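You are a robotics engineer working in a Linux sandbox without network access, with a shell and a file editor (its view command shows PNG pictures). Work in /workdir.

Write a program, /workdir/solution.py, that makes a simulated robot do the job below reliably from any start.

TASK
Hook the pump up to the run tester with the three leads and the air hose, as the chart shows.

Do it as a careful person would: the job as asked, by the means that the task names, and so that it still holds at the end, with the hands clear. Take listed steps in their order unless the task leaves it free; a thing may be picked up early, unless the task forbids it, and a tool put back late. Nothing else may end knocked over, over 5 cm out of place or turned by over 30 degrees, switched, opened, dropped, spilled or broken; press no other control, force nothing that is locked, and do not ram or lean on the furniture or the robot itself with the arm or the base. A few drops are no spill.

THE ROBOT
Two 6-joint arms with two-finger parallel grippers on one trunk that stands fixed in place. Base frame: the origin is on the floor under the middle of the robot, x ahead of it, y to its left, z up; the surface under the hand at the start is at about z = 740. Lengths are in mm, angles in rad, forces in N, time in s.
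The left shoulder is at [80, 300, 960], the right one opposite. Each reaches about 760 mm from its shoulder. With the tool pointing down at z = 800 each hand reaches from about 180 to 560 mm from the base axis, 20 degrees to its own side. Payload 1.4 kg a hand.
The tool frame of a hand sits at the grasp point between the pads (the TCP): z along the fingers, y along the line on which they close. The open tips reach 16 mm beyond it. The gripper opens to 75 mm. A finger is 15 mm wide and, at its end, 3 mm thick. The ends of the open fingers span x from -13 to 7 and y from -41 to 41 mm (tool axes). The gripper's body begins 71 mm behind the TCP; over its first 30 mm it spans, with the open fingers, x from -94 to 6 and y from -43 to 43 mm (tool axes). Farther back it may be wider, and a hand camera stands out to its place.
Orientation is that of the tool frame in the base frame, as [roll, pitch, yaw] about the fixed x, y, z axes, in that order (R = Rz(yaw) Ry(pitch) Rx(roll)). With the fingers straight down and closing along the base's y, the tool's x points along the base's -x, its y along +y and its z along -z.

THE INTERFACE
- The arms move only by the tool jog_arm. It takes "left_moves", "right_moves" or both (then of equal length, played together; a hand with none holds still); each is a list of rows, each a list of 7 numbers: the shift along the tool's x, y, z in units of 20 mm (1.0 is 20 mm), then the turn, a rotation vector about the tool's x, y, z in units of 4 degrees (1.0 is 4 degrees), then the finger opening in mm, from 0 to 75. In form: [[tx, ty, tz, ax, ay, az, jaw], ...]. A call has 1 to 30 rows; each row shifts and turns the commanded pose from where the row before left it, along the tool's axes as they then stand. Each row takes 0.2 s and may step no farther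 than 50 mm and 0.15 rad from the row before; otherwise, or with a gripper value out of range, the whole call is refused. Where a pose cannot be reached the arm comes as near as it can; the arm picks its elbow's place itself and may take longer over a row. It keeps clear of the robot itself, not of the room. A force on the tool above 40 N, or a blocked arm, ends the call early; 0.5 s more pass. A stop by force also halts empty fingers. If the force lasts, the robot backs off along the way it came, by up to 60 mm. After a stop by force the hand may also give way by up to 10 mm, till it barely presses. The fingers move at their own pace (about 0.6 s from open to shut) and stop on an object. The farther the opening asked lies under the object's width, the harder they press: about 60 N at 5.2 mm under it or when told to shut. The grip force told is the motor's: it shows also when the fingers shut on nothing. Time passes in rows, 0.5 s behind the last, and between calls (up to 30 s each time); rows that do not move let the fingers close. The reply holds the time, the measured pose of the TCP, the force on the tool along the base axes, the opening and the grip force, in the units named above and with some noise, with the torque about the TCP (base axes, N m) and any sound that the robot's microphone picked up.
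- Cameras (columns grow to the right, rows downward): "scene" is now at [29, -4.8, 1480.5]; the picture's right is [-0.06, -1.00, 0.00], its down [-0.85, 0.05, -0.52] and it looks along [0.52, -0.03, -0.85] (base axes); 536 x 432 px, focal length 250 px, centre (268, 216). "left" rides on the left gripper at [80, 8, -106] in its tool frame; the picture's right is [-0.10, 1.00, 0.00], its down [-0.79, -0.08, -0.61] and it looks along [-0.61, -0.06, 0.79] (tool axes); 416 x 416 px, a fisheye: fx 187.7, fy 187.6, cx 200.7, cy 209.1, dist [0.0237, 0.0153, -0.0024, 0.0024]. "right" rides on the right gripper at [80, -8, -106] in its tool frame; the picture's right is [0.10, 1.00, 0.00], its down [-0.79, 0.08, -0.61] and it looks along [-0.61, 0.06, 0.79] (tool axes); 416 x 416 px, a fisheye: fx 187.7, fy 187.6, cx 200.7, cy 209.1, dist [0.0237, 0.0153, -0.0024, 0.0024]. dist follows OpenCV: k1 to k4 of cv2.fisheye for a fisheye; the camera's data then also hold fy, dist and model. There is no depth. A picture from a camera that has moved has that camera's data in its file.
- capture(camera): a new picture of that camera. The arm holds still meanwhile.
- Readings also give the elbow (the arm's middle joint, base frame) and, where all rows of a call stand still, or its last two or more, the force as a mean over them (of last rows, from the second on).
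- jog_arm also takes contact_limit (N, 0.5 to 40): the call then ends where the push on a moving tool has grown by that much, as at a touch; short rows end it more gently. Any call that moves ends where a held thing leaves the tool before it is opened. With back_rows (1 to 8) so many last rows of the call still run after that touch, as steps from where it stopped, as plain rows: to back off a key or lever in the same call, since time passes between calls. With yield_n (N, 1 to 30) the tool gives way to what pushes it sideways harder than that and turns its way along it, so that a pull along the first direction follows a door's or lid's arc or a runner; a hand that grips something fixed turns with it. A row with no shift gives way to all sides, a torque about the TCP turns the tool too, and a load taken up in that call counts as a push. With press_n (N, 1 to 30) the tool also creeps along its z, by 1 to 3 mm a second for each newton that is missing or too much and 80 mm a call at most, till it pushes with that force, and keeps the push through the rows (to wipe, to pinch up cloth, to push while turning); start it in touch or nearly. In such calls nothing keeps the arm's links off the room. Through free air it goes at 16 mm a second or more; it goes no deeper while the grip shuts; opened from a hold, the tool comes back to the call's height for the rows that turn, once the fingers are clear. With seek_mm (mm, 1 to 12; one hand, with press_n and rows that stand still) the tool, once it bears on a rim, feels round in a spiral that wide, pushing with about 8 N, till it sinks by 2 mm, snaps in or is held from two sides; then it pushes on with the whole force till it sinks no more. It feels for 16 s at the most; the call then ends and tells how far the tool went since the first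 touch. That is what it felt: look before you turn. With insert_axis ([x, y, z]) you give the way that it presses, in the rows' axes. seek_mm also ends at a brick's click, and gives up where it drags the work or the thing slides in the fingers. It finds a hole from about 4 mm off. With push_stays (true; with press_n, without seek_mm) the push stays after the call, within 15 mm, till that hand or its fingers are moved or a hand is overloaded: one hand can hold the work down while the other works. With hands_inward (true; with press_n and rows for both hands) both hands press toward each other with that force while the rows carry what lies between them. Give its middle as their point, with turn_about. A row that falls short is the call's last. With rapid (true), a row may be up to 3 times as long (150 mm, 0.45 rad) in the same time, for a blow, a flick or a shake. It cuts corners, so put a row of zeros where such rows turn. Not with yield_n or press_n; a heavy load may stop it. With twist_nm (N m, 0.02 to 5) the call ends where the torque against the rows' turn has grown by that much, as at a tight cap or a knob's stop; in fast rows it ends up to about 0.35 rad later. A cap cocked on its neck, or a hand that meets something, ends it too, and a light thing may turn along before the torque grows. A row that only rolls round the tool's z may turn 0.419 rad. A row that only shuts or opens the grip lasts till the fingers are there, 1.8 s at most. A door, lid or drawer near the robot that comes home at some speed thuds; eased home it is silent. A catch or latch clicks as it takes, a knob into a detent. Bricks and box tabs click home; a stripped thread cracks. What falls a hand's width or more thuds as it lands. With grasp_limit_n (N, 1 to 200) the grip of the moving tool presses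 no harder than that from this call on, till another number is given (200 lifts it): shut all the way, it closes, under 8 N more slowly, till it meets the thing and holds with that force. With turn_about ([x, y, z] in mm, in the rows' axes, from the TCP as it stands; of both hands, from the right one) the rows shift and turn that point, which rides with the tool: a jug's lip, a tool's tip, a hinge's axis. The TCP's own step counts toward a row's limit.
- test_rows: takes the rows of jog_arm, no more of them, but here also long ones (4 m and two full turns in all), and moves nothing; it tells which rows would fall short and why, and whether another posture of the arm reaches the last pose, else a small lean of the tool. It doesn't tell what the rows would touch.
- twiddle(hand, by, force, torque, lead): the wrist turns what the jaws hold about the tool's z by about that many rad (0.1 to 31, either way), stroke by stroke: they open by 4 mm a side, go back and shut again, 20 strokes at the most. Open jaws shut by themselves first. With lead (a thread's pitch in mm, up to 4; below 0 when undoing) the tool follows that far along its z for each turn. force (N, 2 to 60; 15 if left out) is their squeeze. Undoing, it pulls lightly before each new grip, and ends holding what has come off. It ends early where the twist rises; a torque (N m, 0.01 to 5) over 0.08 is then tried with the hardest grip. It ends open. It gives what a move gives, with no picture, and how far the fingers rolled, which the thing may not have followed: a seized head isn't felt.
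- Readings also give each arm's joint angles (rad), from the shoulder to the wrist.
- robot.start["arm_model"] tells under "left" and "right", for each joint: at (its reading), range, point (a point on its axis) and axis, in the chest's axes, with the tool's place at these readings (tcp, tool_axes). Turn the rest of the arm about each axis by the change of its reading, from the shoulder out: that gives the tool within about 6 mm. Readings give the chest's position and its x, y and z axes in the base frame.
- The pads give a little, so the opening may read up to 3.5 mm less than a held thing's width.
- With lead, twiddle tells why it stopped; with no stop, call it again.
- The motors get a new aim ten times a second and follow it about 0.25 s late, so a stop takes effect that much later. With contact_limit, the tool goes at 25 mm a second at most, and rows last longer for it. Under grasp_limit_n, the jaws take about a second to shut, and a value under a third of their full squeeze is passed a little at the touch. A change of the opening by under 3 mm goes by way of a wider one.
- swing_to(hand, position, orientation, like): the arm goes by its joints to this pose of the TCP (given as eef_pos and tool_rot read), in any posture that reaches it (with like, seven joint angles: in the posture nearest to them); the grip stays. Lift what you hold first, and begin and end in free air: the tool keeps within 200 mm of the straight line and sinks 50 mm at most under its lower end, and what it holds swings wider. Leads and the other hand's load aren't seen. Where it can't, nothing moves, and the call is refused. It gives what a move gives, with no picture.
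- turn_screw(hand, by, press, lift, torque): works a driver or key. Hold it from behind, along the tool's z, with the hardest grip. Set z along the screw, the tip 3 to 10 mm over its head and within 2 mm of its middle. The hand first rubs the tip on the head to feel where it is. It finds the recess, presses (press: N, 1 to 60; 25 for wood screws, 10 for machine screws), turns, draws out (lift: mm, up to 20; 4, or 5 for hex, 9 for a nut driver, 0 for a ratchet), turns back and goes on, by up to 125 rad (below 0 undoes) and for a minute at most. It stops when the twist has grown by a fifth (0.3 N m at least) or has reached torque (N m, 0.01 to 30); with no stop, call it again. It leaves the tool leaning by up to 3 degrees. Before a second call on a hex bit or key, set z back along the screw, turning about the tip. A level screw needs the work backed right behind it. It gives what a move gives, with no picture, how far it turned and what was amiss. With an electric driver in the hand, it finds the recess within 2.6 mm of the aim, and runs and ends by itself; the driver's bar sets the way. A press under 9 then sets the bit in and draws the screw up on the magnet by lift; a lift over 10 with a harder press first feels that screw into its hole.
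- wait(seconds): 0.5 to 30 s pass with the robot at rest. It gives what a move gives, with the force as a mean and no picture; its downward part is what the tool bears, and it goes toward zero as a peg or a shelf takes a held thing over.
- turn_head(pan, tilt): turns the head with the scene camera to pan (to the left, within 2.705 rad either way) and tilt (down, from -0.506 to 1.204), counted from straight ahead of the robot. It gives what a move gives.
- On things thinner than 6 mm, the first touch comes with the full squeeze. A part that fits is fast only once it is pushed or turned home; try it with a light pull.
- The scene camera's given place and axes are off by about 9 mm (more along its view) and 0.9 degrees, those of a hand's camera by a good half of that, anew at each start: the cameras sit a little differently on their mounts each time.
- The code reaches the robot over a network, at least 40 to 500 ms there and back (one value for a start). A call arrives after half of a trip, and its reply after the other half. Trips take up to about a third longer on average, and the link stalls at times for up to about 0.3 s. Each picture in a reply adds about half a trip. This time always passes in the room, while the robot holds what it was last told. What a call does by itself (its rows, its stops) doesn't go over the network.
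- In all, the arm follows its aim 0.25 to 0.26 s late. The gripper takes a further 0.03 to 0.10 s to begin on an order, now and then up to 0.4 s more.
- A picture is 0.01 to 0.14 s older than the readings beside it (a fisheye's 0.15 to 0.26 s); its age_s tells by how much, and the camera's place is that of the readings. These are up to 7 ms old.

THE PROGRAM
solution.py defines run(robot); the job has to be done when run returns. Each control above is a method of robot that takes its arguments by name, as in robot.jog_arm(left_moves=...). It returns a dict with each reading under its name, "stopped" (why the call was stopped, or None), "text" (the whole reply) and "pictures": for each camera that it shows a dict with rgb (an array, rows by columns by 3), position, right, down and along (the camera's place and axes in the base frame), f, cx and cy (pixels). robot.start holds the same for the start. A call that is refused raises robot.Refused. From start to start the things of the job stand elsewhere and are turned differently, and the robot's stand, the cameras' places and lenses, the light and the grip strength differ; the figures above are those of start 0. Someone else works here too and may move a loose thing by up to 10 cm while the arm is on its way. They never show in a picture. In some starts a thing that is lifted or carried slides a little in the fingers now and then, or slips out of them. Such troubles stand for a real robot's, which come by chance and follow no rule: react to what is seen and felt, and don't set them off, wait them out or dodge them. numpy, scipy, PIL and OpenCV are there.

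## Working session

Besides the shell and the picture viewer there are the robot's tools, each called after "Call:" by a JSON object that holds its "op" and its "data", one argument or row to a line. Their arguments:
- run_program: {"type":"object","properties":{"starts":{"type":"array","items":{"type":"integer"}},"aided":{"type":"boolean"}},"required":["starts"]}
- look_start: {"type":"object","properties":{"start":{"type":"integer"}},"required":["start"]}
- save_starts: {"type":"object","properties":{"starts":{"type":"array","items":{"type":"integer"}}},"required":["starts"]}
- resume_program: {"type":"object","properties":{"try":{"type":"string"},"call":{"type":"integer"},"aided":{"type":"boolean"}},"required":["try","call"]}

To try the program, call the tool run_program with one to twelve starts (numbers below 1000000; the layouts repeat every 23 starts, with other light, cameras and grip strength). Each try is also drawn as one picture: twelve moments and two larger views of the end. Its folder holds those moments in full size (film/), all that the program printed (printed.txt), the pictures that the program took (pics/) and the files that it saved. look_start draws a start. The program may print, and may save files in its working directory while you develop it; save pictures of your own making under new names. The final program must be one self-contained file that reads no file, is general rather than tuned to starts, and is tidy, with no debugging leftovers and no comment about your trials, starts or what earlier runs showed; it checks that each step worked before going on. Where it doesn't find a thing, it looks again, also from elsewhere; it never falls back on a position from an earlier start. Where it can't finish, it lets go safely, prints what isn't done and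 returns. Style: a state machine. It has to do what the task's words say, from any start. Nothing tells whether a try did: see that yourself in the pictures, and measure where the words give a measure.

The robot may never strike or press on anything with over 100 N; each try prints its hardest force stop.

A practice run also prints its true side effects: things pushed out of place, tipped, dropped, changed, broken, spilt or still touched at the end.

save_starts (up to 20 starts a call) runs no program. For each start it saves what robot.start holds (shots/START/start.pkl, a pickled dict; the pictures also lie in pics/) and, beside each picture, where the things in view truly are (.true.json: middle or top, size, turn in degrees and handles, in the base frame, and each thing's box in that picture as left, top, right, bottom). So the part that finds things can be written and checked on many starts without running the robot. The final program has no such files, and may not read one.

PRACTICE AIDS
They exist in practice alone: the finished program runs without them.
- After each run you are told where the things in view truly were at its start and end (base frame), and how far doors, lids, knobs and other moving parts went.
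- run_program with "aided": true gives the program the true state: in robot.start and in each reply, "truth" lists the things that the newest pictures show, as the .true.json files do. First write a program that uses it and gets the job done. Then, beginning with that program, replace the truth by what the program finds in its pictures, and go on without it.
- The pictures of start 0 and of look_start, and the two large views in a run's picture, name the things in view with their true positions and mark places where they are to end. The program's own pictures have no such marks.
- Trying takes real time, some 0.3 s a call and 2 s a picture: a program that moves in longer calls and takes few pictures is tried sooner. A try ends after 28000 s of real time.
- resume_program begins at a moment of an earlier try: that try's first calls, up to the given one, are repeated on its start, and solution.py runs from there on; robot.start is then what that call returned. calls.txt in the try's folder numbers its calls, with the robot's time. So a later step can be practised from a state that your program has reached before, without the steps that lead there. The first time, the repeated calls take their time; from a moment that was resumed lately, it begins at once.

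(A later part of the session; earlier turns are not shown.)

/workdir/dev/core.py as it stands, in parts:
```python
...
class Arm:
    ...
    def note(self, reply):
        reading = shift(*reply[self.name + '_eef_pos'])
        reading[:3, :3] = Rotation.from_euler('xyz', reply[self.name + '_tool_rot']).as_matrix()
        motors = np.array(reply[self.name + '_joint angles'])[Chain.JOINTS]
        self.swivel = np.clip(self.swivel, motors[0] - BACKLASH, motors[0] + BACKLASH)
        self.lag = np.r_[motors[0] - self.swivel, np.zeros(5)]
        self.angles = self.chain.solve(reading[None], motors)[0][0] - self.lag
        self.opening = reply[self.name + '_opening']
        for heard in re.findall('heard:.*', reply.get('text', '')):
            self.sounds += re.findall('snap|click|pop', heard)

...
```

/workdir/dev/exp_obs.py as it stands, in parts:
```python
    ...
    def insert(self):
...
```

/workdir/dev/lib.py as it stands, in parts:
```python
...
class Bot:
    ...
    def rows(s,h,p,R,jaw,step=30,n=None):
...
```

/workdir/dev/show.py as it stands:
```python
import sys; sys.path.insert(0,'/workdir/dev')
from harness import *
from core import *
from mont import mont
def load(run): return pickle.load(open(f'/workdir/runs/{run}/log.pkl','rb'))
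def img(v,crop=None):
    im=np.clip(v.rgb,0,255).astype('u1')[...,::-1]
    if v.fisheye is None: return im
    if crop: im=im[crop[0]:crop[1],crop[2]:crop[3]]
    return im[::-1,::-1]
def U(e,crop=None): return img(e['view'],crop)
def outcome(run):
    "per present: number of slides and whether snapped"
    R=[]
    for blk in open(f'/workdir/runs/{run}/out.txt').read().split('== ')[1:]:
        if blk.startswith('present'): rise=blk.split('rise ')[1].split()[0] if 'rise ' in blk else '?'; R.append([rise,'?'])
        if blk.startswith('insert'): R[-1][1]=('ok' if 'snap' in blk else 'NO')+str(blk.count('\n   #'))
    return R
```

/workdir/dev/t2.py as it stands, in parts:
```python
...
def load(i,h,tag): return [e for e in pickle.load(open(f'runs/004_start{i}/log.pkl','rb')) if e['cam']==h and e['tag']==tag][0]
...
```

View /workdir/v/a.png

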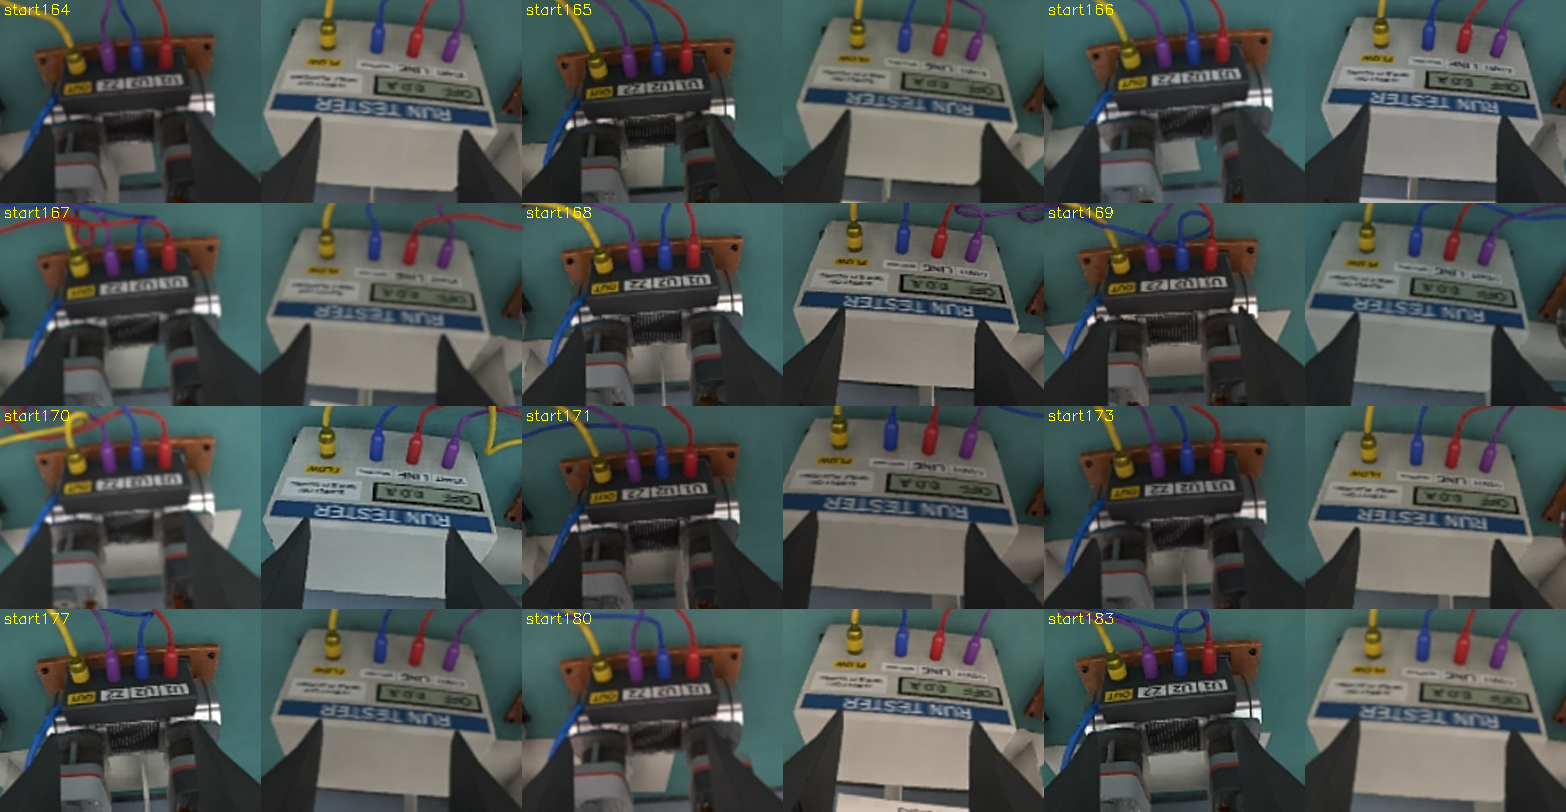

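```bash
cd /workdir/dev && cat endpics.py; python3 brief.py 037_start169 | cut -c1-260;  python3 brief.py 037_start170 | cut -c1-260; python3 brief.py 037_start180 | cut -c1-260; grep -n "survey: stopped" -B6 ../runs/037*/out.txt | cut -c1-300
```

```text
import sys,glob,cv2,numpy as np
tiles=[]
for d in sorted(glob.glob(f'/workdir/runs/{sys.argv[1]}_*')):
    pair=[]
    for a in ('left','right'):
        f=sorted(glob.glob(f'{d}/pics/*_{a}.png'),key=lambda f:int(f.split('/')[-1].split('_')[0]))[-1]
        im=cv2.imread(f)[110:250,115:295]
        pair.append(cv2.resize(im,None,fx=1.45,fy=1.45,interpolation=cv2.INTER_CUBIC))
    t=np.hstack(pair); cv2.putText(t,d.split('_')[-1],(3,14),0,0.5,(0,255,255),1); tiles.append(t)
while len(tiles)%3: tiles.append(0*tiles[0])
cv2.imwrite('/workdir/v/a.png',np.vstack([np.hstack(tiles[i:i+3]) for i in range(0,len(tiles),3)]))
##### 037_start169
#57 purp plug L2 (430,230,-92)>Z2 o11 OK12
#81 purp plug L1 (393,233,-22)>START o11 miss9(-11,-1,-4) miss9(-12,-2,-3) miss9(-13,-2,-5) miss9(-11,0,-6) miss9(-12,-2,-3) miss0(-5,2,2) OK12
#154 red move L78 (418,96,-64) l0>(394,210,-60) o12 !! lay_down: the cable is caught PUT_DOWN
#175 <passed its limit> !! survey: stopped in row 11 (left hand): the force on the tool
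#177 hose move L70 (387,-84,118) l-25>(338,-35,60) o14
#195 hose plug R-7 (388,-79,48)>FLOW o13 OK15
#221 hose plug R3 (323,-62,91)>OUT o15 OK15
#246 blue move R76 (264,-159,127) l25>(478,-315,30) o11
#265 blue plug R-6 (478,-320,-15)>NEUTRAL o11 OK15
#288 blue move R88 (228,-191,123) l20>(422,-70,-30) o11
#306 blue plug L-6 (281,-43,-135)>U2 o11 miss0(-7,1,-5) miss5(-9,1,-8) miss0(-11,0,-7) OK15
#354 red plug L19 (377,76,-69)>U1 o11 OK12
#380 red pull L96 (384,292,111) l-20>(282,350,111) o2
#398 red plug L3 (325,273,-69)>LINE o11 OK12
#421 VERIFY !! All eight plugs are home. !! real 780 t 1065 calls 428 pics 70 plugged [2, 2, 2, 2] setbacks [2, 0, 0, 0] rounds 15
##### 037_start170
#58 hose pull R97 (425,-169,54)>(366,35,54) o5
#73 purp move L89 (560,402,-98) l20>(394,210,60) o11
#93 purp move L129 (545,397,49) l0>(394,280,60) o11
#111 purp plug L-8 (390,278,57)>Z2 o11 OK15
#135 purp plug L-1 (377,173,-58)>START o11 OK12
#158 red move L51 (361,317,-118) l0>(394,245,60) o11
#177 red plug L-9 (387,240,37)>U1 o11 OK15
#203 red move L68 (297,363,130) l-20>(394,385,30) o11
#219 red plug L1 (387,385,53)>LINE o11 OK12
#241 SEARCH hose move R238 (298,-349,62) l0>(394,-35,-60) !! pick: the fingers came down on something
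#263 SEARCH hose move R284 (275,-342,80) l0>(394,-35,-60) o14
#293 hose plug L-7 (312,-50,-89)>OUT o14 OK15
#319 hose pull L119 (335,-97,67) l-25>(394,0,67) o4
#335 hose plug L3 (339,-88,-88)>FLOW o13 OK15
#361 blue plug R-4 (259,-32,120)>NEUTRAL o11 OK12
#384 blue move R70 (220,-51,119) l20>(394,-105,-60) o11
#402 blue pull R98 (373,-39,103) l25>(282,-245,103) o2
#420 blue plug L-8 (292,-315,-71)>U2 o11 miss0(-4,2,-1) miss0(-4,0,0) miss0(-2,0,0) miss0(10,1,-3) !! withdraw: the plug does not go home aside(394,-105,-60)
#488 blue plug L17 (376,-82,-93)>U2 !! pick: the fingers shut to 0.0 mm
#506 blue move L112 (355,-58,-135) l25>(394,-70,-60) o11
#525 blue plug L62 (393,-60,-77)>U2 !! pick: the fingers came down on something
#537 blue plug L109 (393,-59,-79)>U2 o12 !! bring: the cable is caught aside(394,-105,-60) !! lay_down: the cable is caught PUT_DOWN
#562 blue pull R160 (383,10,4)>(394,-210,4) o0
#584 <passed its limit> !! survey: stopped in row 15 (right hand): the force on the too
#586 <thud> <pop> <left the tool> !! survey: stopped in row 6 (right hand): the held thing left t
#588 VERIFY !! verify: the blue lead has come out of NEUTRAL
#595 blue plug R16 (535,-282,92)>NEUTRAL o11 OK15
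#622 blue move R130 (283,-386,-26) l0>(394,-210,-60) o11
#638 blue move R104 (400,-220,-150) l-25>(338,35,-60) o11
#654 blue move L108 (320,43,-80) l0>(366,35,-60) o11
#674 blue pull R99 (282,115,130) l0>(338,-140,130) o2
#691 blue plug L19 (405,-180,9)>U2 o11 miss0(-7,-0,-3) miss0(1,-1,-6) miss0(-7,1,-4) OK15
#754 VERIFY RESEAT OK15
#771 VERIFY !! All eight plugs are home. !! real 1545 t 2293 calls 778 pics 118 plugged [2, 2, 2, 2] setbacks [0, 7, 0, 1] rounds 34
##### 037_start180
#58 hose move R69 (477,-131,89) l25>(478,-70,0) o14
#76 hose plug R1 (518,-136,20)>FLOW !! pick: something holds the hand back
#84 hose move R43 (517,-136,20)>(478,0,30) !! pick: something holds the hand back
#92 hose plug R43 (517,-136,19)>FLOW o14 OK18
#118 hose plug L-4 (479,-66,-2)>OUT o14 OK15
#144 purp pull L176 (473,192,84) l-49>(450,-175,84) o0
#162 <thud> purp plug L15 (515,4,-11)>Z2 o11 OK15
#192 SEARCH purp pull L279 (462,165,5) l25>(450,-105,5) o0
#220 SEARCH purp pull L316 (449,64,36) l20>(422,-70,36) o2 !! lay_down: the cable is caught PUT_DOWN
#251 SEARCH purp pull L185 (353,18,172) l-49>(422,280,172) !! pick: the fingers came down on something
#272 SEARCH purp pull R162 (457,57,42)>(450,-70,42) !! pick: something holds the hand back
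#282 SEARCH purp pull R210 (451,53,39)>(450,-70,39) o3 !! lay_down: the cable is caught PUT_DOWN
#304 SEARCH purp pull R254 (443,37,33) l25>(422,-105,33) !! pick: the fingers came down on something
#317 red plug L-6 (330,96,-109)>U1 o11 OK12
#339 red pull L95 (398,161,72) l0>(282,245,72) o2
#357 red plug L21 (254,164,-110)>LINE o11 OK12
#380 blue move L58 (382,-81,123) l-25>(394,175,60) o11
#398 blue plug R-7 (390,177,73)>NEUTRAL o11 OK18
#426 blue move R60 (321,-126,157) l0>(394,-245,-60) o11
#445 blue plug L-5 (385,-248,-61)>U2 o11 OK12
#471 purp pull L233 (378,97,8) l25>(338,245,8) o2 !! lay_down: the cable is caught PUT_DOWN
#492 purp pull L228 (346,137,132) l-25>(478,280,132) o1
#508 purp pull L239 (491,257,102) l-49>(450,280,102) o0
#524 purp pull L262 (464,209,95) l-20>(366,280,95) o3
#542 purp plug L2 (426,170,-57)>START o11 OK12
#568 VERIFY !! All eight plugs are home. !! real 1052 t 1553 calls 575 pics 100 plugged [2, 2, 2, 2] setbacks [0, 0, 6, 2] rounds 26
../runs/037_start169/out.txt-168-   < 172 jog_arm {'contact_limit': 7} ["stopped in row 7 (left hand): the force on the tool changed by as much as was asked; the commanded pose now lies on the row's line, as far along as the tool got"]
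../runs/037_start169/out.txt-169-   < 173 jog_arm {'contact_limit': 7} ["stopped in row 4 (left hand): the force on the tool changed by as much as was asked; the commanded pose now lies on the row's line, as far along as the tool got"]
../runs/037_start169/out.txt-170-  touch [ 9.1 -2.2  5.2] [-2.  -1.5  0.1]
../runs/037_start169/out.txt-171-== get_clear #173 t=379 real=270 red lead
../runs/037_start169/out.txt-172-== survey #175 t=382 real=273 red lead
../runs/037_start169/out.txt-173-   < 176 jog_arm {} ['stopped in row 11 (left hand): the force on the tool passed its limit at 42 N (the readings are from after the stop); the commanded pose is now the measured one']
../runs/037_start169/out.txt:174:survey: stopped in row 11 (left hand): the force on the tool passed its limit at 42 N (the readings are from after the stop); the commanded pose is now the measured one
--
../runs/037_start170/out.txt-580-   < 581 jog_arm {'contact_limit': 7} ["stopped in row 5 (right hand): the force on the tool changed by as much as was asked; the commanded pose now lies on the row's line, as far along as the tool got"]
../runs/037_start170/out.txt-581-   < 582 jog_arm {'contact_limit': 7} ["stopped in row 7 (right hand): the force on the tool changed by as much as was asked; the commanded pose now lies on the row's line, as far along as the tool got"]
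../runs/037_start170/out.txt-582-  touch [20.9  7.2  7.2] [-0.9 -6.   1.5]
../runs/037_start170/out.txt-583-== get_clear #582 t=1710 real=1179 blue lead
../runs/037_start170/out.txt-584-== survey #584 t=1713 real=1182 blue lead
../runs/037_start170/out.txt-585-   < 585 jog_arm {} ['stopped in row 15 (right hand): the force on the tool passed its limit at 48 N (the readings are from after the stop); the commanded pose is now the measured one']
../runs/037_start170/out.txt:586:survey: stopped in row 15 (right hand): the force on the tool passed its limit at 48 N (the readings are from after the stop); the commanded pose is now the measured one
../runs/037_start170/out.txt-587-== get_clear #585 t=1717 real=1186 blue lead
../runs/037_start170/out.txt-588-== survey #586 t=1719 real=1187 blue lead
../runs/037_start170/out.txt-589-   < 587 jog_arm {} ['heard: pop, thud', 'stopped in row 6 (right hand): the held thing left the tool; the commanded pose is now the measured one']
../runs/037_start170/out.txt:590:survey: stopped in row 6 (right hand): the held thing left the tool; the commanded pose is now the measured one
```

```bash
cd /workdir/dev && grep -n "passed its limit" ../runs/03[1-7]*/out.txt | grep -v "   <" | cut -c1-150; sed -n 560,600p ../runs/037_start170/out.txt | cut -c1-200; sed -n 148,178p ../runs/037_start169/out.txt | cut -c1-200; cat vw.py; ls ../runs/037_start170 ../runs/037_start170/film; sed -n 576,592p ../runs/037_start170/calls.txt | cut -c1-200; cat harness.py | head -60
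```

```text
../runs/031_start79/out.txt:218:survey: stopped in row 13 (left hand): the force on the tool passed its limit at 42 N (the readings are from after the
../runs/033_start102/out.txt:670:survey: stopped in row 11 (left hand): the force on the tool passed its limit at 47 N (the readings are from after th
../runs/033_start114/out.txt:187:enter: stopped in row 4 (left hand): the force on the tool passed its limit at 41 N (the readings are from after the 
../runs/034_start126/out.txt:505:enter: stopped in row 8 (left hand): the force on the tool passed its limit at 40 N (the readings are from after the 
../runs/035_start5/out.txt:52:enter: stopped in row 5 (right hand): the force on the tool passed its limit at 44 N (the readings are from after the st
../runs/035_start5/out.txt:102:enter: stopped in row 4 (right hand): the force on the tool passed its limit at 42 N (the readings are from after the s
../runs/035_start5/out.txt:112:enter: stopped in row 4 (right hand): the force on the tool passed its limit at 43 N (the readings are from after the s
../runs/036_start143/out.txt:381:survey: stopped in row 12 (right hand): the force on the tool passed its limit at 40 N (the readings are from after t
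../runs/037_start169/out.txt:174:survey: stopped in row 11 (left hand): the force on the tool passed its limit at 42 N (the readings are from after th
../runs/037_start170/out.txt:586:survey: stopped in row 15 (right hand): the force on the tool passed its limit at 48 N (the readings are from after t
   < 557 jog_arm {'contact_limit': 10} ["stopped in row 2 (left hand): the force on the tool changed by as much as was asked; the commanded pose now lies on the row's line, as far along as the tool go
lay_down: the cable is caught
== put_down #557 t=1619 real=1115 blue lead
   < 560 jog_arm {'contact_limit': 7} ["stopped in row 10 (left hand): the force on the tool changed by as much as was asked; the commanded pose now lies on the row's line, as far along as the tool go
  touch [ 6.3 -5.7  2.8] [-0.6 -2.6  1.7]
== get_clear #560 t=1627 real=1126 blue lead
== survey #562 t=1631 real=1130 blue lead
  aim blue lead [394.9 -46.9 746.5 | -76.0 0.0 0.0] right
== inspect #564 t=1637 real=1135 blue lead
  plan pull right cost 160 plug [383.0 10.8 742.0 | 4.0 0.0 0.0] open 20 lean 49 gx -24.1 -> [394.0 -210.0 742.0 | 4.0 0.0 0.0]
   true d [ 10. -46.   5.] z 747.0 yaw 28.0 tilt 85
== pick #570 t=1660 real=1148 blue lead
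   came [ 0.8 -1.4  0.3]
   < 575 jog_arm {'contact_limit': 7} ["stopped in row 7 (right hand): the force on the tool changed by as much as was asked; the commanded pose now lies on the row's line, as far along as the tool go
  touch [ 0.  -0.2  1.8] [ 0.3 -0.3 -0.1]
  pressed [-0.9 -0.1  1.3]
  grip (0,) 0.3 48.8 [-1.6  1.8  1.5] [1.0, 0.4, 4.0]
  opening 0.3 grasp [-24.1 0.0 13.8 | 180.0 49.0 180.0]
== lift #577 t=1686 real=1156 blue lead
== lay_down #578 t=1689 real=1158 blue lead
   < 581 jog_arm {'contact_limit': 7} ["stopped in row 5 (right hand): the force on the tool changed by as much as was asked; the commanded pose now lies on the row's line, as far along as the tool go
   < 582 jog_arm {'contact_limit': 7} ["stopped in row 7 (right hand): the force on the tool changed by as much as was asked; the commanded pose now lies on the row's line, as far along as the tool go
  touch [20.9  7.2  7.2] [-0.9 -6.   1.5]
== get_clear #582 t=1710 real=1179 blue lead
== survey #584 t=1713 real=1182 blue lead
   < 585 jog_arm {} ['stopped in row 15 (right hand): the force on the tool passed its limit at 48 N (the readings are from after the stop); the commanded pose is now the measured one']
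survey: stopped in row 15 (right hand): the force on the tool passed its limit at 48 N (the readings are from after the stop); the commanded pose is now the measured one
== get_clear #585 t=1717 real=1186 blue lead
== survey #586 t=1719 real=1187 blue lead
   < 587 jog_arm {} ['heard: pop, thud', 'stopped in row 6 (right hand): the held thing left the tool; the commanded pose is now the measured one']
survey: stopped in row 6 (right hand): the held thing left the tool; the commanded pose is now the measured one
== get_clear #587 t=1721 real=1189 blue lead
== survey #588 t=1723 real=1190 blue lead
== verify #589 t=1725 real=1190 blue lead
verify: the blue lead has come out of NEUTRAL
== survey #595 t=1744 real=1197 blue lead
  aim blue lead [545.1 -288.2 746.5 | 97.0 0.0 0.0] right
== inspect #596 t=1744 real=1200 blue lead
  plan plug right cost 16 plug [535.2 -282.3 746.5 | 92.0 0.0 0.0] open 28.0 lean 49 gx -24.1 -> NEUTRAL
   true d [-9.6  0.3  0.5] z 747.0 yaw 174.0 tilt 88
== pick #598 t=1751 real=1205 blue lead
== release #152 t=320 real=215 purple lead
== survey #154 t=323 real=216 purple lead
  aim red lead [410.8 92.3 746.5 | -61.0 0.0 0.0] left
== inspect #156 t=329 real=222 red lead
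  plan move left cost 78 plug [418.7 96.2 746.5 | -64.0 0.0 0.0] open 27.0 lean 0 gx -12.0 -> [394.0 210.0 746.5 | -60.0 0.0 0.0]
   true d [-9.4 11.  -0.5] z 746.0 yaw 28.0 tilt 90
== pick #159 t=340 real=228 red lead
   came [2.2 3.6 0. ]
   came [-0.5  0.4  0.9]
   < 163 jog_arm {'contact_limit': 7} ["stopped in row 9 (left hand): the force on the tool changed by as much as was asked; the commanded pose now lies on the row's line, as far along as the tool got
  touch [0.8 1.2 1.6] [-0.6  0.6  0. ]
  pressed [-0.3 -0.2  0.4]
  grip (0,) 11.5 60.3 [-1.3 -1.2 -0.9] [0.4, 0.0, 3.2]
  opening 11.5 grasp [-12.0 -4.5 13.8 | 180.0 0.0 162.0]
== lift #165 t=355 real=239 red lead
== lay_down #167 t=359 real=244 red lead
   < 168 jog_arm {'contact_limit': 10} ["stopped in row 11 (left hand): the force on the tool changed by as much as was asked; the commanded pose now lies on the row's line, as far along as the tool g
   < 169 jog_arm {'contact_limit': 10} ["stopped in row 3 (left hand): the force on the tool changed by as much as was asked; the commanded pose now lies on the row's line, as far along as the tool go
lay_down: the cable is caught
== put_down #169 t=370 real=260 red lead
   < 172 jog_arm {'contact_limit': 7} ["stopped in row 7 (left hand): the force on the tool changed by as much as was asked; the commanded pose now lies on the row's line, as far along as the tool got
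   < 173 jog_arm {'contact_limit': 7} ["stopped in row 4 (left hand): the force on the tool changed by as much as was asked; the commanded pose now lies on the row's line, as far along as the tool got
  touch [ 9.1 -2.2  5.2] [-2.  -1.5  0.1]
== get_clear #173 t=379 real=270 red lead
== survey #175 t=382 real=273 red lead
   < 176 jog_arm {} ['stopped in row 11 (left hand): the force on the tool passed its limit at 42 N (the readings are from after the stop); the commanded pose is now the measured one']
survey: stopped in row 11 (left hand): the force on the tool passed its limit at 42 N (the readings are from after the stop); the commanded pose is now the measured one
== get_clear #176 t=385 real=275 red lead
== survey #177 t=386 real=276 red lead
  aim air hose [387.5 -86.2 748.0 | 121.0 0.0 0.0] left
== inspect #179 t=390 real=281 air hose
"vw.py run n1 n2 ... : ortho views with detections"
import sys; sys.path.insert(0,'/workdir/dev')
from show import *
def setup(e):
    v=e['view']; v.rgb=v.rgb.astype('f4'); v.free=v.free.astype('f4')
    P=make_panels()
    for p,q in zip(P,e['panels']): p.pose=q
    leads=make_leads(*P)
    for l,pl in zip(leads,e['plugged']): l.plugged={P[i] for i in pl}
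    sol=[(p.pose,p.solids) for p in P]+[(l.socket(p),[(-38,0,-8,8,-8,8)]) for l in leads for p in l.plugged]
    return v,P,leads,sol,[l for l in leads if l.name==e['lead']][0]
def ortho(e,c,R=150,res=0.75,say=True,lead=None):
    v,P,leads,sol,own=setup(e); lead=leads[lead] if lead is not None else own
    g=Ground(v,np.subtract(c,300),np.add(c,300),leads,sol); D=g.plugs(lead)
    x,y=np.mgrid[c[0]+R:c[0]-R:-res,c[1]+R:c[1]-R:-res]
    im=v.sample(v.rgb,np.stack([x,y,0*x+747],-1),cv2.INTER_CUBIC)*g.balance
    im=(255*(np.clip(im,0,255)/255)**0.8).astype('u1')[...,::-1].copy()
    px=lambda p:(int((c[1]+R-p[1])/res),int((c[0]+R-p[0])/res))
    for s,p in D:
        a,b=carry(p,[[16,0,0],[28,0,0]]); cv2.arrowedLine(im,px(a),px(b),(255,255,255),1,tipLength=0.4); cv2.putText(im,'%.2f'%s,px(b),0,0.4,(255,255,255))
    for s,p in D[:2]:
        for q in g.trail(lead,p): cv2.circle(im,px(q[:2,3]),1,(0,0,255),-1)
    if say: print(e['n'],e['tag'],e['who'],'eye',v.pose[:3,3].round(),[(round(s,2),pstr(p)) for s,p in D])
    return im
if __name__=='__main__':
    ims=[];labs=[]
    for a in sys.argv[1:]:
        if '_start' in a: L=load(a); continue
        f=a.split(','); e=min(L,key=lambda e:abs(e['n']-int(f[0])-0.1))
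        if len(f)==1:
            im=U(e)
            if e['who']=='scene': im=cv2.resize(im[130:338,160:368],None,fx=2,fy=2,interpolation=cv2.INTER_CUBIC)
            ims.append(cv2.resize(im,(400,400)))
        else:
            R=int(f[3]) if len(f)>3 else 150; ims.append(ortho(e,(float(f[1]),float(f[2])),R,R/200))
        labs.append(f"{e['n']} {e['tag']} {e['who']}")
    mont(ims,3,'/workdir/v/a.png',1,labs)
../runs/037_start170:
calls.pkl
calls.txt
film
film.png
log.pkl
out.txt
pics
printed.txt
solution.py

../runs/037_start170/film:
00_0s.png
01_78s.png
02_172s.png
03_436s.png
04_676s.png
05_894s.png
06_1090s.png
07_1352s.png
08_1638s.png
09_1881s.png
10_2065s.png
11_2293s.png
576 1685.1 s jog_arm
577 1686.5 s jog_arm
578 1689.3 s jog_arm
579 1703.9 s jog_arm
580 1705.5 s jog_arm
581 1707.2 s jog_arm
582 1709.6 s jog_arm
583 1711.0 s jog_arm
584 1712.8 s jog_arm
585 1717.2 s jog_arm
586 1719.0 s jog_arm
587 1721.0 s jog_arm
588 1722.8 s jog_arm
589 1724.8 s jog_arm
590 1729.3 s jog_arm
591 1729.6 s capture
592 1733.2 s jog_arm
import os; os.environ['OPENBLAS_NUM_THREADS']='1'
import sys,pickle,warnings,time,traceback; warnings.simplefilter('ignore')
import numpy as np
np.set_printoptions(suppress=True,linewidth=220,precision=1)
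def pstr(T):
    from scipy.spatial.transform import Rotation
    return f"[{T[0,3]:.1f} {T[1,3]:.1f} {T[2,3]:.1f} | {' '.join('%.1f'%a for a in Rotation.from_matrix(T[:3,:3]).as_euler('ZYX',degrees=True))}]"
class Spy:
    def __init__(s,robot):
        s.robot=robot; s.start=robot.start; s.Refused=robot.Refused; s.log=[]; s.n=0; s.truth={}; s.eat(robot.start); s.npic=0; s.t=0
    def eat(s,r):
        if r.get('truth'): s.truth=r['truth']
    def __getattr__(s,k):
        f=getattr(s.robot,k)
        def g(**kw):
            r=f(**kw); s.last=r; s.n+=1; s.eat(r); s.t=r.get('t',s.t)
            if k=='capture': s.npic+=1
            s.log.append((k,kw,{a:b for a,b in r.items() if a not in ('pictures','truth')}))
            extra=[l for l in r['text'].split('\n') if not l.startswith(('t:','left_','right_','chest','head','left joints allow','right joints allow','stops so far'))]
            if k!='capture' and (r['stopped'] or extra): print('   <',s.n,k,{a:b for a,b in kw.items() if 'moves' not in a},extra)
            return r
        return g
def tri(spy,name):
    return [t for t in spy.truth if t['name']==name]
```

```bash
cd /workdir/dev && cat restore.py; cat exp_rep.py | head -50; for r in 031_start79:218 033_start102:670 036_start143:381; do f=${r%:*}; n=${r#*:}; echo "#### $f"; sed -n $((n-24)),$((n+8))p ../runs/$f/out.txt | cut -c1-170; done
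```

```text
"rebuild a Job at a logged picture of an earlier run"
from harness import *
import core
from core import *
def restore(robot,spy,runs):
    t=robot.start['t']
    best=[]
    for run in runs:
        T={int(c[0]):float(c[1]) for c in (l.split() for l in open(f'/workdir/runs/{run}/calls.txt')) if c[0].isdigit()}
        for e in pickle.load(open(f'/workdir/runs/{run}/log.pkl','rb')):
            k=e['who']!='left'; v=e['view']
            if e['who']=='scene': d=np.abs(Arm_reading(robot.start,e)).max()/10
            else: d=np.abs(np.array(robot.start[e['who']+'_joint angles'])[Chain.JOINTS]-v.angles).max()*300
            best.append((d+abs(T[e['n']]-t)/(0.01*t+1),run,e)); best=sorted(best,key=lambda b:b[0])[:1]
    _,run,e=best[0]; es=[e]
    e=es[-1]; s0=pickle.load(open(f"/workdir/shots/{int(run.split('start')[1])%23}/start.pkl",'rb'))
    print('restored',run,e['n'],e['tag'],'arm_model' in robot.start)
    spy.start={**s0,**robot.start}; spy.n=e['n']
    job=Job(spy)
    for a,d,p,P in zip(job.arms,e['arms'],job.panels,e['panels']):
        a.mount,a.bias,a.fit,a.balance=d['mount'],d['bias'],d['fit'],d['balance']; p.pose=P
    for l,pl in zip(job.leads,e['plugged']):
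        l.plugged={a for a in job.arms if a.name in pl}
        if l.name==e['lead']: job.lead=l
    return job,e
def Arm_reading(start,e):
    return np.r_[np.array(start['left_eef_pos'])-e['arms'][0]['pose'][:3,3],np.array(start['right_eef_pos'])-e['arms'][1]['pose'][:3,3]]
from harness import *
from core import *
def main(robot):
    sys.stdout=open('out.txt','w',buffering=1); spy=Spy(robot); job=Job(spy); arm=job.arms[0]; rng=np.random.default_rng(1)
    try:
        job.park_other=None
        other=job.arms[1]; other.move(shift(-90,0,50)@other.pose@turn(y=-10),35); other.travel(other.parking,[ROBOT])
        arm.jaw=11.
        for y in (200,-20):
          P=shift(400,y,880)@hand(49); arm.move(shift(-40,0,20)@P); arm.move(P)
          def rows(d,n): return [[*(P[:3,:3].T@np.array(d,float))/20/n,0,0,0,11.]]*n
          for prep in ('plain','slack'):
            for n in (1,3,8,24):
              A=[]
              for i in range(10):
                G=shift(*rng.uniform(-3,3,3))@P
                if prep=='slack': arm.approach(G,np.array([12.,0,0]))
                else: arm.move(shift(-20)@G); arm.jog(rows([20,0,0],6)+arm.still(1))
                a=arm.pose; arm.jog(rows([10,0,0],n)+arm.still(1)); A.append((arm.pose-a)[:3,3])
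              A=np.array(A); print(y,prep,n,'mean',A.mean(0),'sd',A.std(0),'y',A[:,1])
    except Exception: traceback.print_exc(file=sys.stdout)
    sys.stdout=sys.__stdout__; print('done',spy.t)
#### 031_start79
== inspect #213 t=623 real=919 purple lead
  plan move left cost 263 plug [422.8 142.4 746.5 | -104.0 0.0 0.0] open 27.0 lean -20 gx -6.5 -> [394.0 280.0 746.5 | 60.0 0.0 0.0]
   true d [  8.3 -10.   -0.5] z 746.0 yaw 167.0 tilt 90
== pick #215 t=638 real=935 purple lead
   came [0.5 2.9 0.3]
   came [0.6 0.4 0.6]
   < 219 jog_arm {'contact_limit': 7} ["stopped in row 9 (left hand): the force on the tool changed by as much as was asked; the commanded pose now lies on the row's line
  touch [-0.4  0.3  1.9] [0.  0.8 0.3]
  pressed [-0.9 -0.6 -0.4]
  grip (0,) 10.9 57.9 [-1.8  0.4 -0.2] [1.8, -1.0, 3.8]
  opening 10.9 grasp [-6.5 0.0 11.3 | 180.0 -20.0 180.0]
== lift #221 t=658 real=958 purple lead
   < 222 jog_arm {'contact_limit': 10} ["stopped in row 3 (left hand): the force on the tool changed by as much as was asked; the commanded pose now lies on the row's lin
== lay_down #224 t=664 real=976 purple lead
   < 225 jog_arm {'contact_limit': 10} ["stopped in row 11 (left hand): the force on the tool changed by as much as was asked; the commanded pose now lies on the row's li
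   < 226 jog_arm {'contact_limit': 10} ["stopped in row 4 (left hand): the force on the tool changed by as much as was asked; the commanded pose now lies on the row's lin
lay_down: the cable is caught
== put_down #226 t=673 real=999 purple lead
   < 229 jog_arm {'contact_limit': 7} ["stopped in row 9 (left hand): the force on the tool changed by as much as was asked; the commanded pose now lies on the row's line
   < 230 jog_arm {'contact_limit': 7} ["stopped in row 5 (left hand): the force on the tool changed by as much as was asked; the commanded pose now lies on the row's line
  touch [ 5.9 -1.4  4.4] [-1.5 -0.2 -0.4]
== get_clear #230 t=683 real=1025 purple lead
== survey #232 t=686 real=1032 purple lead
   < 233 jog_arm {} ['stopped in row 13 (left hand): the force on the tool passed its limit at 42 N (the readings are from after the stop); the commanded pose is now the 
survey: stopped in row 13 (left hand): the force on the tool passed its limit at 42 N (the readings are from after the stop); the commanded pose is now the measured one
== get_clear #233 t=690 real=1041 purple lead
== survey #234 t=692 real=1043 purple lead
  aim purple lead [398.0 164.9 746.5 | -88.0 0.0 0.0] left
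== inspect #236 t=696 real=1067 purple lead
  plan pull left cost 95 plug [399.0 240.0 742.0 | 90.2 0.0 0.0] open 20 lean -49 gx 0.1 -> [282.0 35.0 742.0 | 90.2 0.0 0.0]
   true d [ 10. -59.   4.] z 746.0 yaw -177.0 tilt 90
== pick #238 t=713 real=1085 purple lead
   came [2.9 0.9 1.9]
#### 033_start102
  aside [394.0 210.0 746.5 | 60.0 0.0 0.0]
== lay_down #597 t=1528 real=1240 red lead
   < 600 jog_arm {'contact_limit': 7} ["stopped in row 5 (right hand): the force on the tool changed by as much as was asked; the commanded pose now lies on the row's lin
  touch [2.7 3.3 2.3] [ 0.  -1.2 -0.1]
== get_clear #600 t=1551 real=1270 red lead
== survey #602 t=1554 real=1273 red lead
  aim red lead [410.5 190.4 746.5 | 27.0 0.0 0.0] left
== inspect #605 t=1563 real=1278 red lead
  plan pull left cost 244 plug [410.0 98.3 742.0 | 178.6 0.0 0.0] open 20 lean -25 gx -5.2 -> [394.0 385.0 742.0 | 178.6 0.0 0.0]
   true d [-21.  79.   6.] z 748.0 yaw -53.0 tilt 83
== pick #607 t=1570 real=1283 red lead
   came [-0.4  0.5 -0.4]
   < 610 jog_arm {'contact_limit': 7} ["stopped in row 8 (left hand): the force on the tool changed by as much as was asked; the commanded pose now lies on the row's line
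  touch [-1.5  0.3  1. ] [-0.2  0.4  0.5]
  pressed [-2.2  0.4  0.1]
  grip (0,) 1.2 58.1 [-3.1 -0.8  0.2] [-0.2, -0.2, 1.4]
  opening 1.2 grasp [-5.2 0.0 15.5 | -0.0 25.0 180.0]
== lift #612 t=1585 real=1293 red lead
== lay_down #613 t=1588 real=1296 red lead
   < 616 jog_arm {'contact_limit': 7} ["stopped in row 6 (left hand): the force on the tool changed by as much as was asked; the commanded pose now lies on the row's line
  touch [  3.  -13.6   0.7] [ 4.1 -0.7 -0.2]
== get_clear #616 t=1608 real=1323 red lead
== survey #618 t=1611 real=1327 red lead
   < 619 jog_arm {} ['stopped in row 11 (left hand): the force on the tool passed its limit at 47 N (the readings are from after the stop); the commanded pose is now the 
survey: stopped in row 11 (left hand): the force on the tool passed its limit at 47 N (the readings are from after the stop); the commanded pose is now the measured one
== get_clear #619 t=1613 real=1331 red lead
== survey #620 t=1615 real=1333 red lead
  aim red lead [327.2 298.9 746.5 | -157.0 0.0 0.0] left
== inspect #622 t=1618 real=1337 red lead
  plan pull left cost 100 plug [412.9 334.1 742.0 | 5.4 0.0 0.0] open 20 lean 25 gx -18.8 -> [394.0 105.0 742.0 | 5.4 0.0 0.0]
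   true d [-57. -36.   4.] z 746.0 yaw -66.0 tilt 90
== pick #625 t=1628 real=1342 red lead
   came [ 0.7  0.4 -1.3]
#### 036_start143
== lift #352 t=926 real=594 air hose
== lay_down #354 t=930 real=598 air hose
   < 358 jog_arm {'contact_limit': 7} ["stopped in row 7 (right hand): the force on the tool changed by as much as was asked; the commanded pose now lies on the row's lin
  touch [-2.1  2.4  3.3] [-0.3 -0.1 -0.7]
== get_clear #358 t=951 real=622 air hose
== survey #360 t=954 real=625 air hose
== search #363 t=963 real=630 air hose
== fish #376 t=992 real=649 air hose
  plan pull right cost 314 plug [363.6 -84.4 743.5 | 27.7 0.0 0.0] open 32.0 lean 0 gx -12.0 -> [338.0 -245.0 743.5 | 27.7 0.0 0.0]
== pick #379 t=1001 real=653 air hose
   came [ 1.8 -2.6 -1.1]
   came [ 0.4 -0.1  0.9]
   < 383 jog_arm {'contact_limit': 7} ["stopped in row 9 (right hand): the force on the tool changed by as much as was asked; the commanded pose now lies on the row's lin
  touch [-1.6  0.4  2.5] [-0.   0.2 -0.3]
  pressed [-1.5 -0.2  1.6]
  grip (0,) 4.7 59.2 [-2.2  2.8  0.1] [-0.4, -0.6, 3.6]
  opening 4.7 grasp [-12.0 0.0 12.5 | 180.0 0.0 180.0]
== lift #385 t=1016 real=661 air hose
== lay_down #386 t=1018 real=663 air hose
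   < 389 jog_arm {'contact_limit': 7} ["stopped in row 7 (right hand): the force on the tool changed by as much as was asked; the commanded pose now lies on the row's lin
  touch [10.6  0.7  0.1] [ 0.7 -2.5 -0.1]
== get_clear #389 t=1029 real=673 air hose
== survey #391 t=1032 real=675 air hose
   < 392 jog_arm {} ['stopped in row 12 (right hand): the force on the tool passed its limit at 40 N (the readings are from after the stop); the commanded pose is now the
survey: stopped in row 12 (right hand): the force on the tool passed its limit at 40 N (the readings are from after the stop); the commanded pose is now the measured one
== get_clear #392 t=1035 real=678 air hose
== survey #393 t=1037 real=679 air hose
== search #395 t=1040 real=681 air hose
  aim air hose [400.4 -196.6 748.0 | 61.0 0.0 0.0] right
== inspect #404 t=1063 real=696 air hose
  plan pull right cost 211 plug [443.9 -258.4 743.5 | 126.5 0.0 0.0] open 32.0 lean -25 gx -5.2 -> [366.0 0.0 743.5 | 126.5 0.0 0.0]
   true d [-64.   54.    6.5] z 750.0 yaw -45.0 tilt 81
== pick #406 t=1068 real=701 air hose
```

```bash
cd /workdir && cat > dev/exp_hook.py <<'E'
from harness import *
import cv2
CASES=[('037_start169',175),('031_start79',232),('036_start143',391),('033_start102',618),('037_start170',584)]
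def which(robot):
    best=[]
    for run,n in CASES:
        s,L=pickle.load(open(f'/workdir/runs/{run}/calls.pkl','rb'))
        for k in range(n-3,n+1):
            r=L[k-1][2]; best.append((sum(np.abs(np.subtract(r[a+'_eef_pos'],robot.start[a+'_eef_pos'])).sum()+abs(r[a+'_opening']-robot.start[a+'_opening']) for a in('left','right')),run,n,k,s,L))
    return min(best,key=lambda b:b[0])
def main(robot):
    d,run,n,k,s,L=which(robot); print(run,n,k,d)
    kw=L[n][1]; key=[a for a in kw if 'moves' in a][0]; side=key[:-6]; rows=kw[key]; tiles=[]
    def shot():
        a=robot.capture(camera=side)['pictures'][side]['rgb']; b=robot.capture(camera='scene')['pictures']['scene']['rgb']
        tiles.append(np.vstack([a,cv2.resize(b[90:350,138:398],(416,416),interpolation=cv2.INTER_CUBIC)])[...,::-1])
    shot()
    for a,b in ((0,3),(3,6),(6,8)):
        r=robot.jog_arm(**{key:rows[a:b]}); print(b,r[side+'_eef_pos'],r[side+'_force'],r[side+'_opening'],r['stopped']); shot()
    cv2.imwrite(f'/workdir/v/hook_{run}.png',np.hstack(tiles)); cv2.imwrite('hook.png',np.hstack(tiles))
E
cat > solution.py <<'E'
import sys; sys.path.insert(0,'/workdir/dev')
import exp_hook
def run(robot): exp_hook.main(robot)
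E
```

```text
(no output)
```

Call:
{"op": "resume_program", "data": {
  "try": "037_start169",
  "call": 175
}}

```text
start 169: the program ran to its end; ended at 387 s after 11 calls; force stops 0; side effects: hk purple lead is still touched; picture: runs/038_start169/film.png
truly, at the start (base frame, mm): red test lead middle [318.0, 233.0, 743.0]; red plug middle [365.0, 98.0, 746.0], turned 28.0 degrees; red plug middle [404.0, 118.0, 746.0], turned 28.0 degrees; blue test lead middle [338.0, -288.0, 743.0]; blue plug middle [237.0, -187.0, 746.0], turned 36.0 degrees; blue plug middle [272.0, -161.0, 746.0], turned 36.0 degrees; purple test lead middle [391.0, 395.0, 743.0]; purple plug middle [372.0, 253.0, 746.0], turned 1.0 degrees; purple plug middle [416.0, 254.0, 746.0], turned 1.0 degrees; yellow air hose middle [438.0, -213.0, 744.0]; hose plug middle [349.0, -102.0, 747.0], turned 30.0 degrees; hose plug middle [387.0, -80.0, 747.0], turned 30.0 degrees; finished twin pump middle [537.0, 172.0, 859.0], turned -90.0 degrees
truly, at the end (base frame, mm): red test lead middle [312.0, 275.0, 743.0]; red plug middle [365.0, 98.0, 746.0], turned 23.0 degrees; red plug middle [397.0, 232.0, 746.0], turned 25.0 degrees; blue test lead middle [338.0, -288.0, 743.0]; blue plug middle [237.0, -187.0, 746.0], turned 36.0 degrees; blue plug middle [272.0, -161.0, 746.0], turned 36.0 degrees; purple test lead middle [411.0, 131.0, 840.0]; purple plug middle [469.0, -67.0, 802.0], turned -93.0 degrees; purple plug middle [468.0, 171.0, 805.0], turned 59.0 degrees; yellow air hose middle [438.0, -213.0, 744.0]; hose plug middle [349.0, -102.0, 747.0], turned 30.0 degrees; hose plug middle [387.0, -80.0, 747.0], turned 30.0 degrees; finished twin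 pump middle [537.0, 172.0, 860.0], turned -90.0 degrees; hook-up chart middle [738.0, 167.0, 948.0], turned -90.0 degrees
037_start169 175 175 0.8999999999999417
3 [395.7, 253.7, 864.5] [0.0, -1.0, -1.5] 27.5 None
6 [405.2, 275.8, 876.1] [7.6, -10.6, -7.8] 27.9 None
8 [401.4, 285.5, 882.2] [10.7, -19.7, -13.8] 28.4 None
```

Call:
{"op": "resume_program", "data": {
  "try": "031_start79",
  "call": 232
}}

```text
start 79: the program ran to its end; ended at 688 s after 11 calls; force stops 0; side effects: hk blue lead is still touched; picture: runs/039_start79/film.png
truly, at the start (base frame, mm): red test lead middle [415.0, 393.0, 743.0]; red plug middle [321.0, 285.0, 746.0], turned -32.0 degrees; red plug middle [359.0, 262.0, 746.0], turned -32.0 degrees; blue test lead middle [395.0, -230.0, 743.0]; blue plug middle [453.0, -100.0, 746.0], turned -28.0 degrees; blue plug middle [490.0, -123.0, 746.0], turned -34.0 degrees; purple test lead middle [479.0, 273.0, 743.0]; purple plug middle [443.0, 141.0, 746.0], turned -19.0 degrees; purple plug middle [484.0, 127.0, 746.0], turned -19.0 degrees; yellow air hose middle [371.0, -194.0, 746.0]; hose plug middle [329.0, -57.0, 747.0], turned 9.0 degrees; hose plug middle [373.0, -51.0, 747.0], turned 9.0 degrees; finished twin pump middle [587.0, 172.0, 859.0], turned -90.0 degrees
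truly, at the end (base frame, mm): red test lead middle [415.0, 393.0, 743.0]; red plug middle [321.0, 285.0, 746.0], turned -32.0 degrees; red plug middle [359.0, 261.0, 746.0], turned -32.0 degrees; blue test lead middle [471.0, 93.0, 840.0]; blue plug middle [518.0, 197.0, 804.0], turned -99.0 degrees; purple test lead middle [484.0, 273.0, 776.0]; purple plug middle [409.0, 171.0, 746.0], turned 172.0 degrees; purple plug middle [519.0, 167.0, 802.0], turned -89.0 degrees; yellow air hose middle [355.0, -195.0, 744.0]; hose plug middle [329.0, -57.0, 747.0], turned 5.0 degrees; hose plug middle [371.0, -52.0, 747.0], turned -1.0 degrees; finished twin pump middle [587.0, 172.0, 860.0], turned -90.0 degrees; hook-up chart middle [799.0, 86.0, 948.0], turned -93.0 degrees
031_start79 232 232 27.300000000000054
3 [413.7, 198.9, 863.2] [1.8, -1.4, -3.5] 27.0 None
6 [440.0, 226.1, 876.6] [7.0, -10.9, -5.4] 26.8 None
8 [447.0, 237.8, 882.5] [7.0, -16.1, -9.6] 26.4 None
```

```bash
cd /workdir; ls -t runs | head -3; ls v | grep hook
```

```text
039_start79
038_start169
037_start167
hook_031_start79.png
hook_037_start169.png
```

```bash
cd /workdir; cp dev/solution_v9.py solution.py; ls runs/038_start169/film
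```

```text
00_0s.png
01_31s.png
02_50s.png
03_76s.png
04_105s.png
05_129s.png
06_173s.png
07_215s.png
08_270s.png
09_338s.png
10_382s.png
11_387s.png
```

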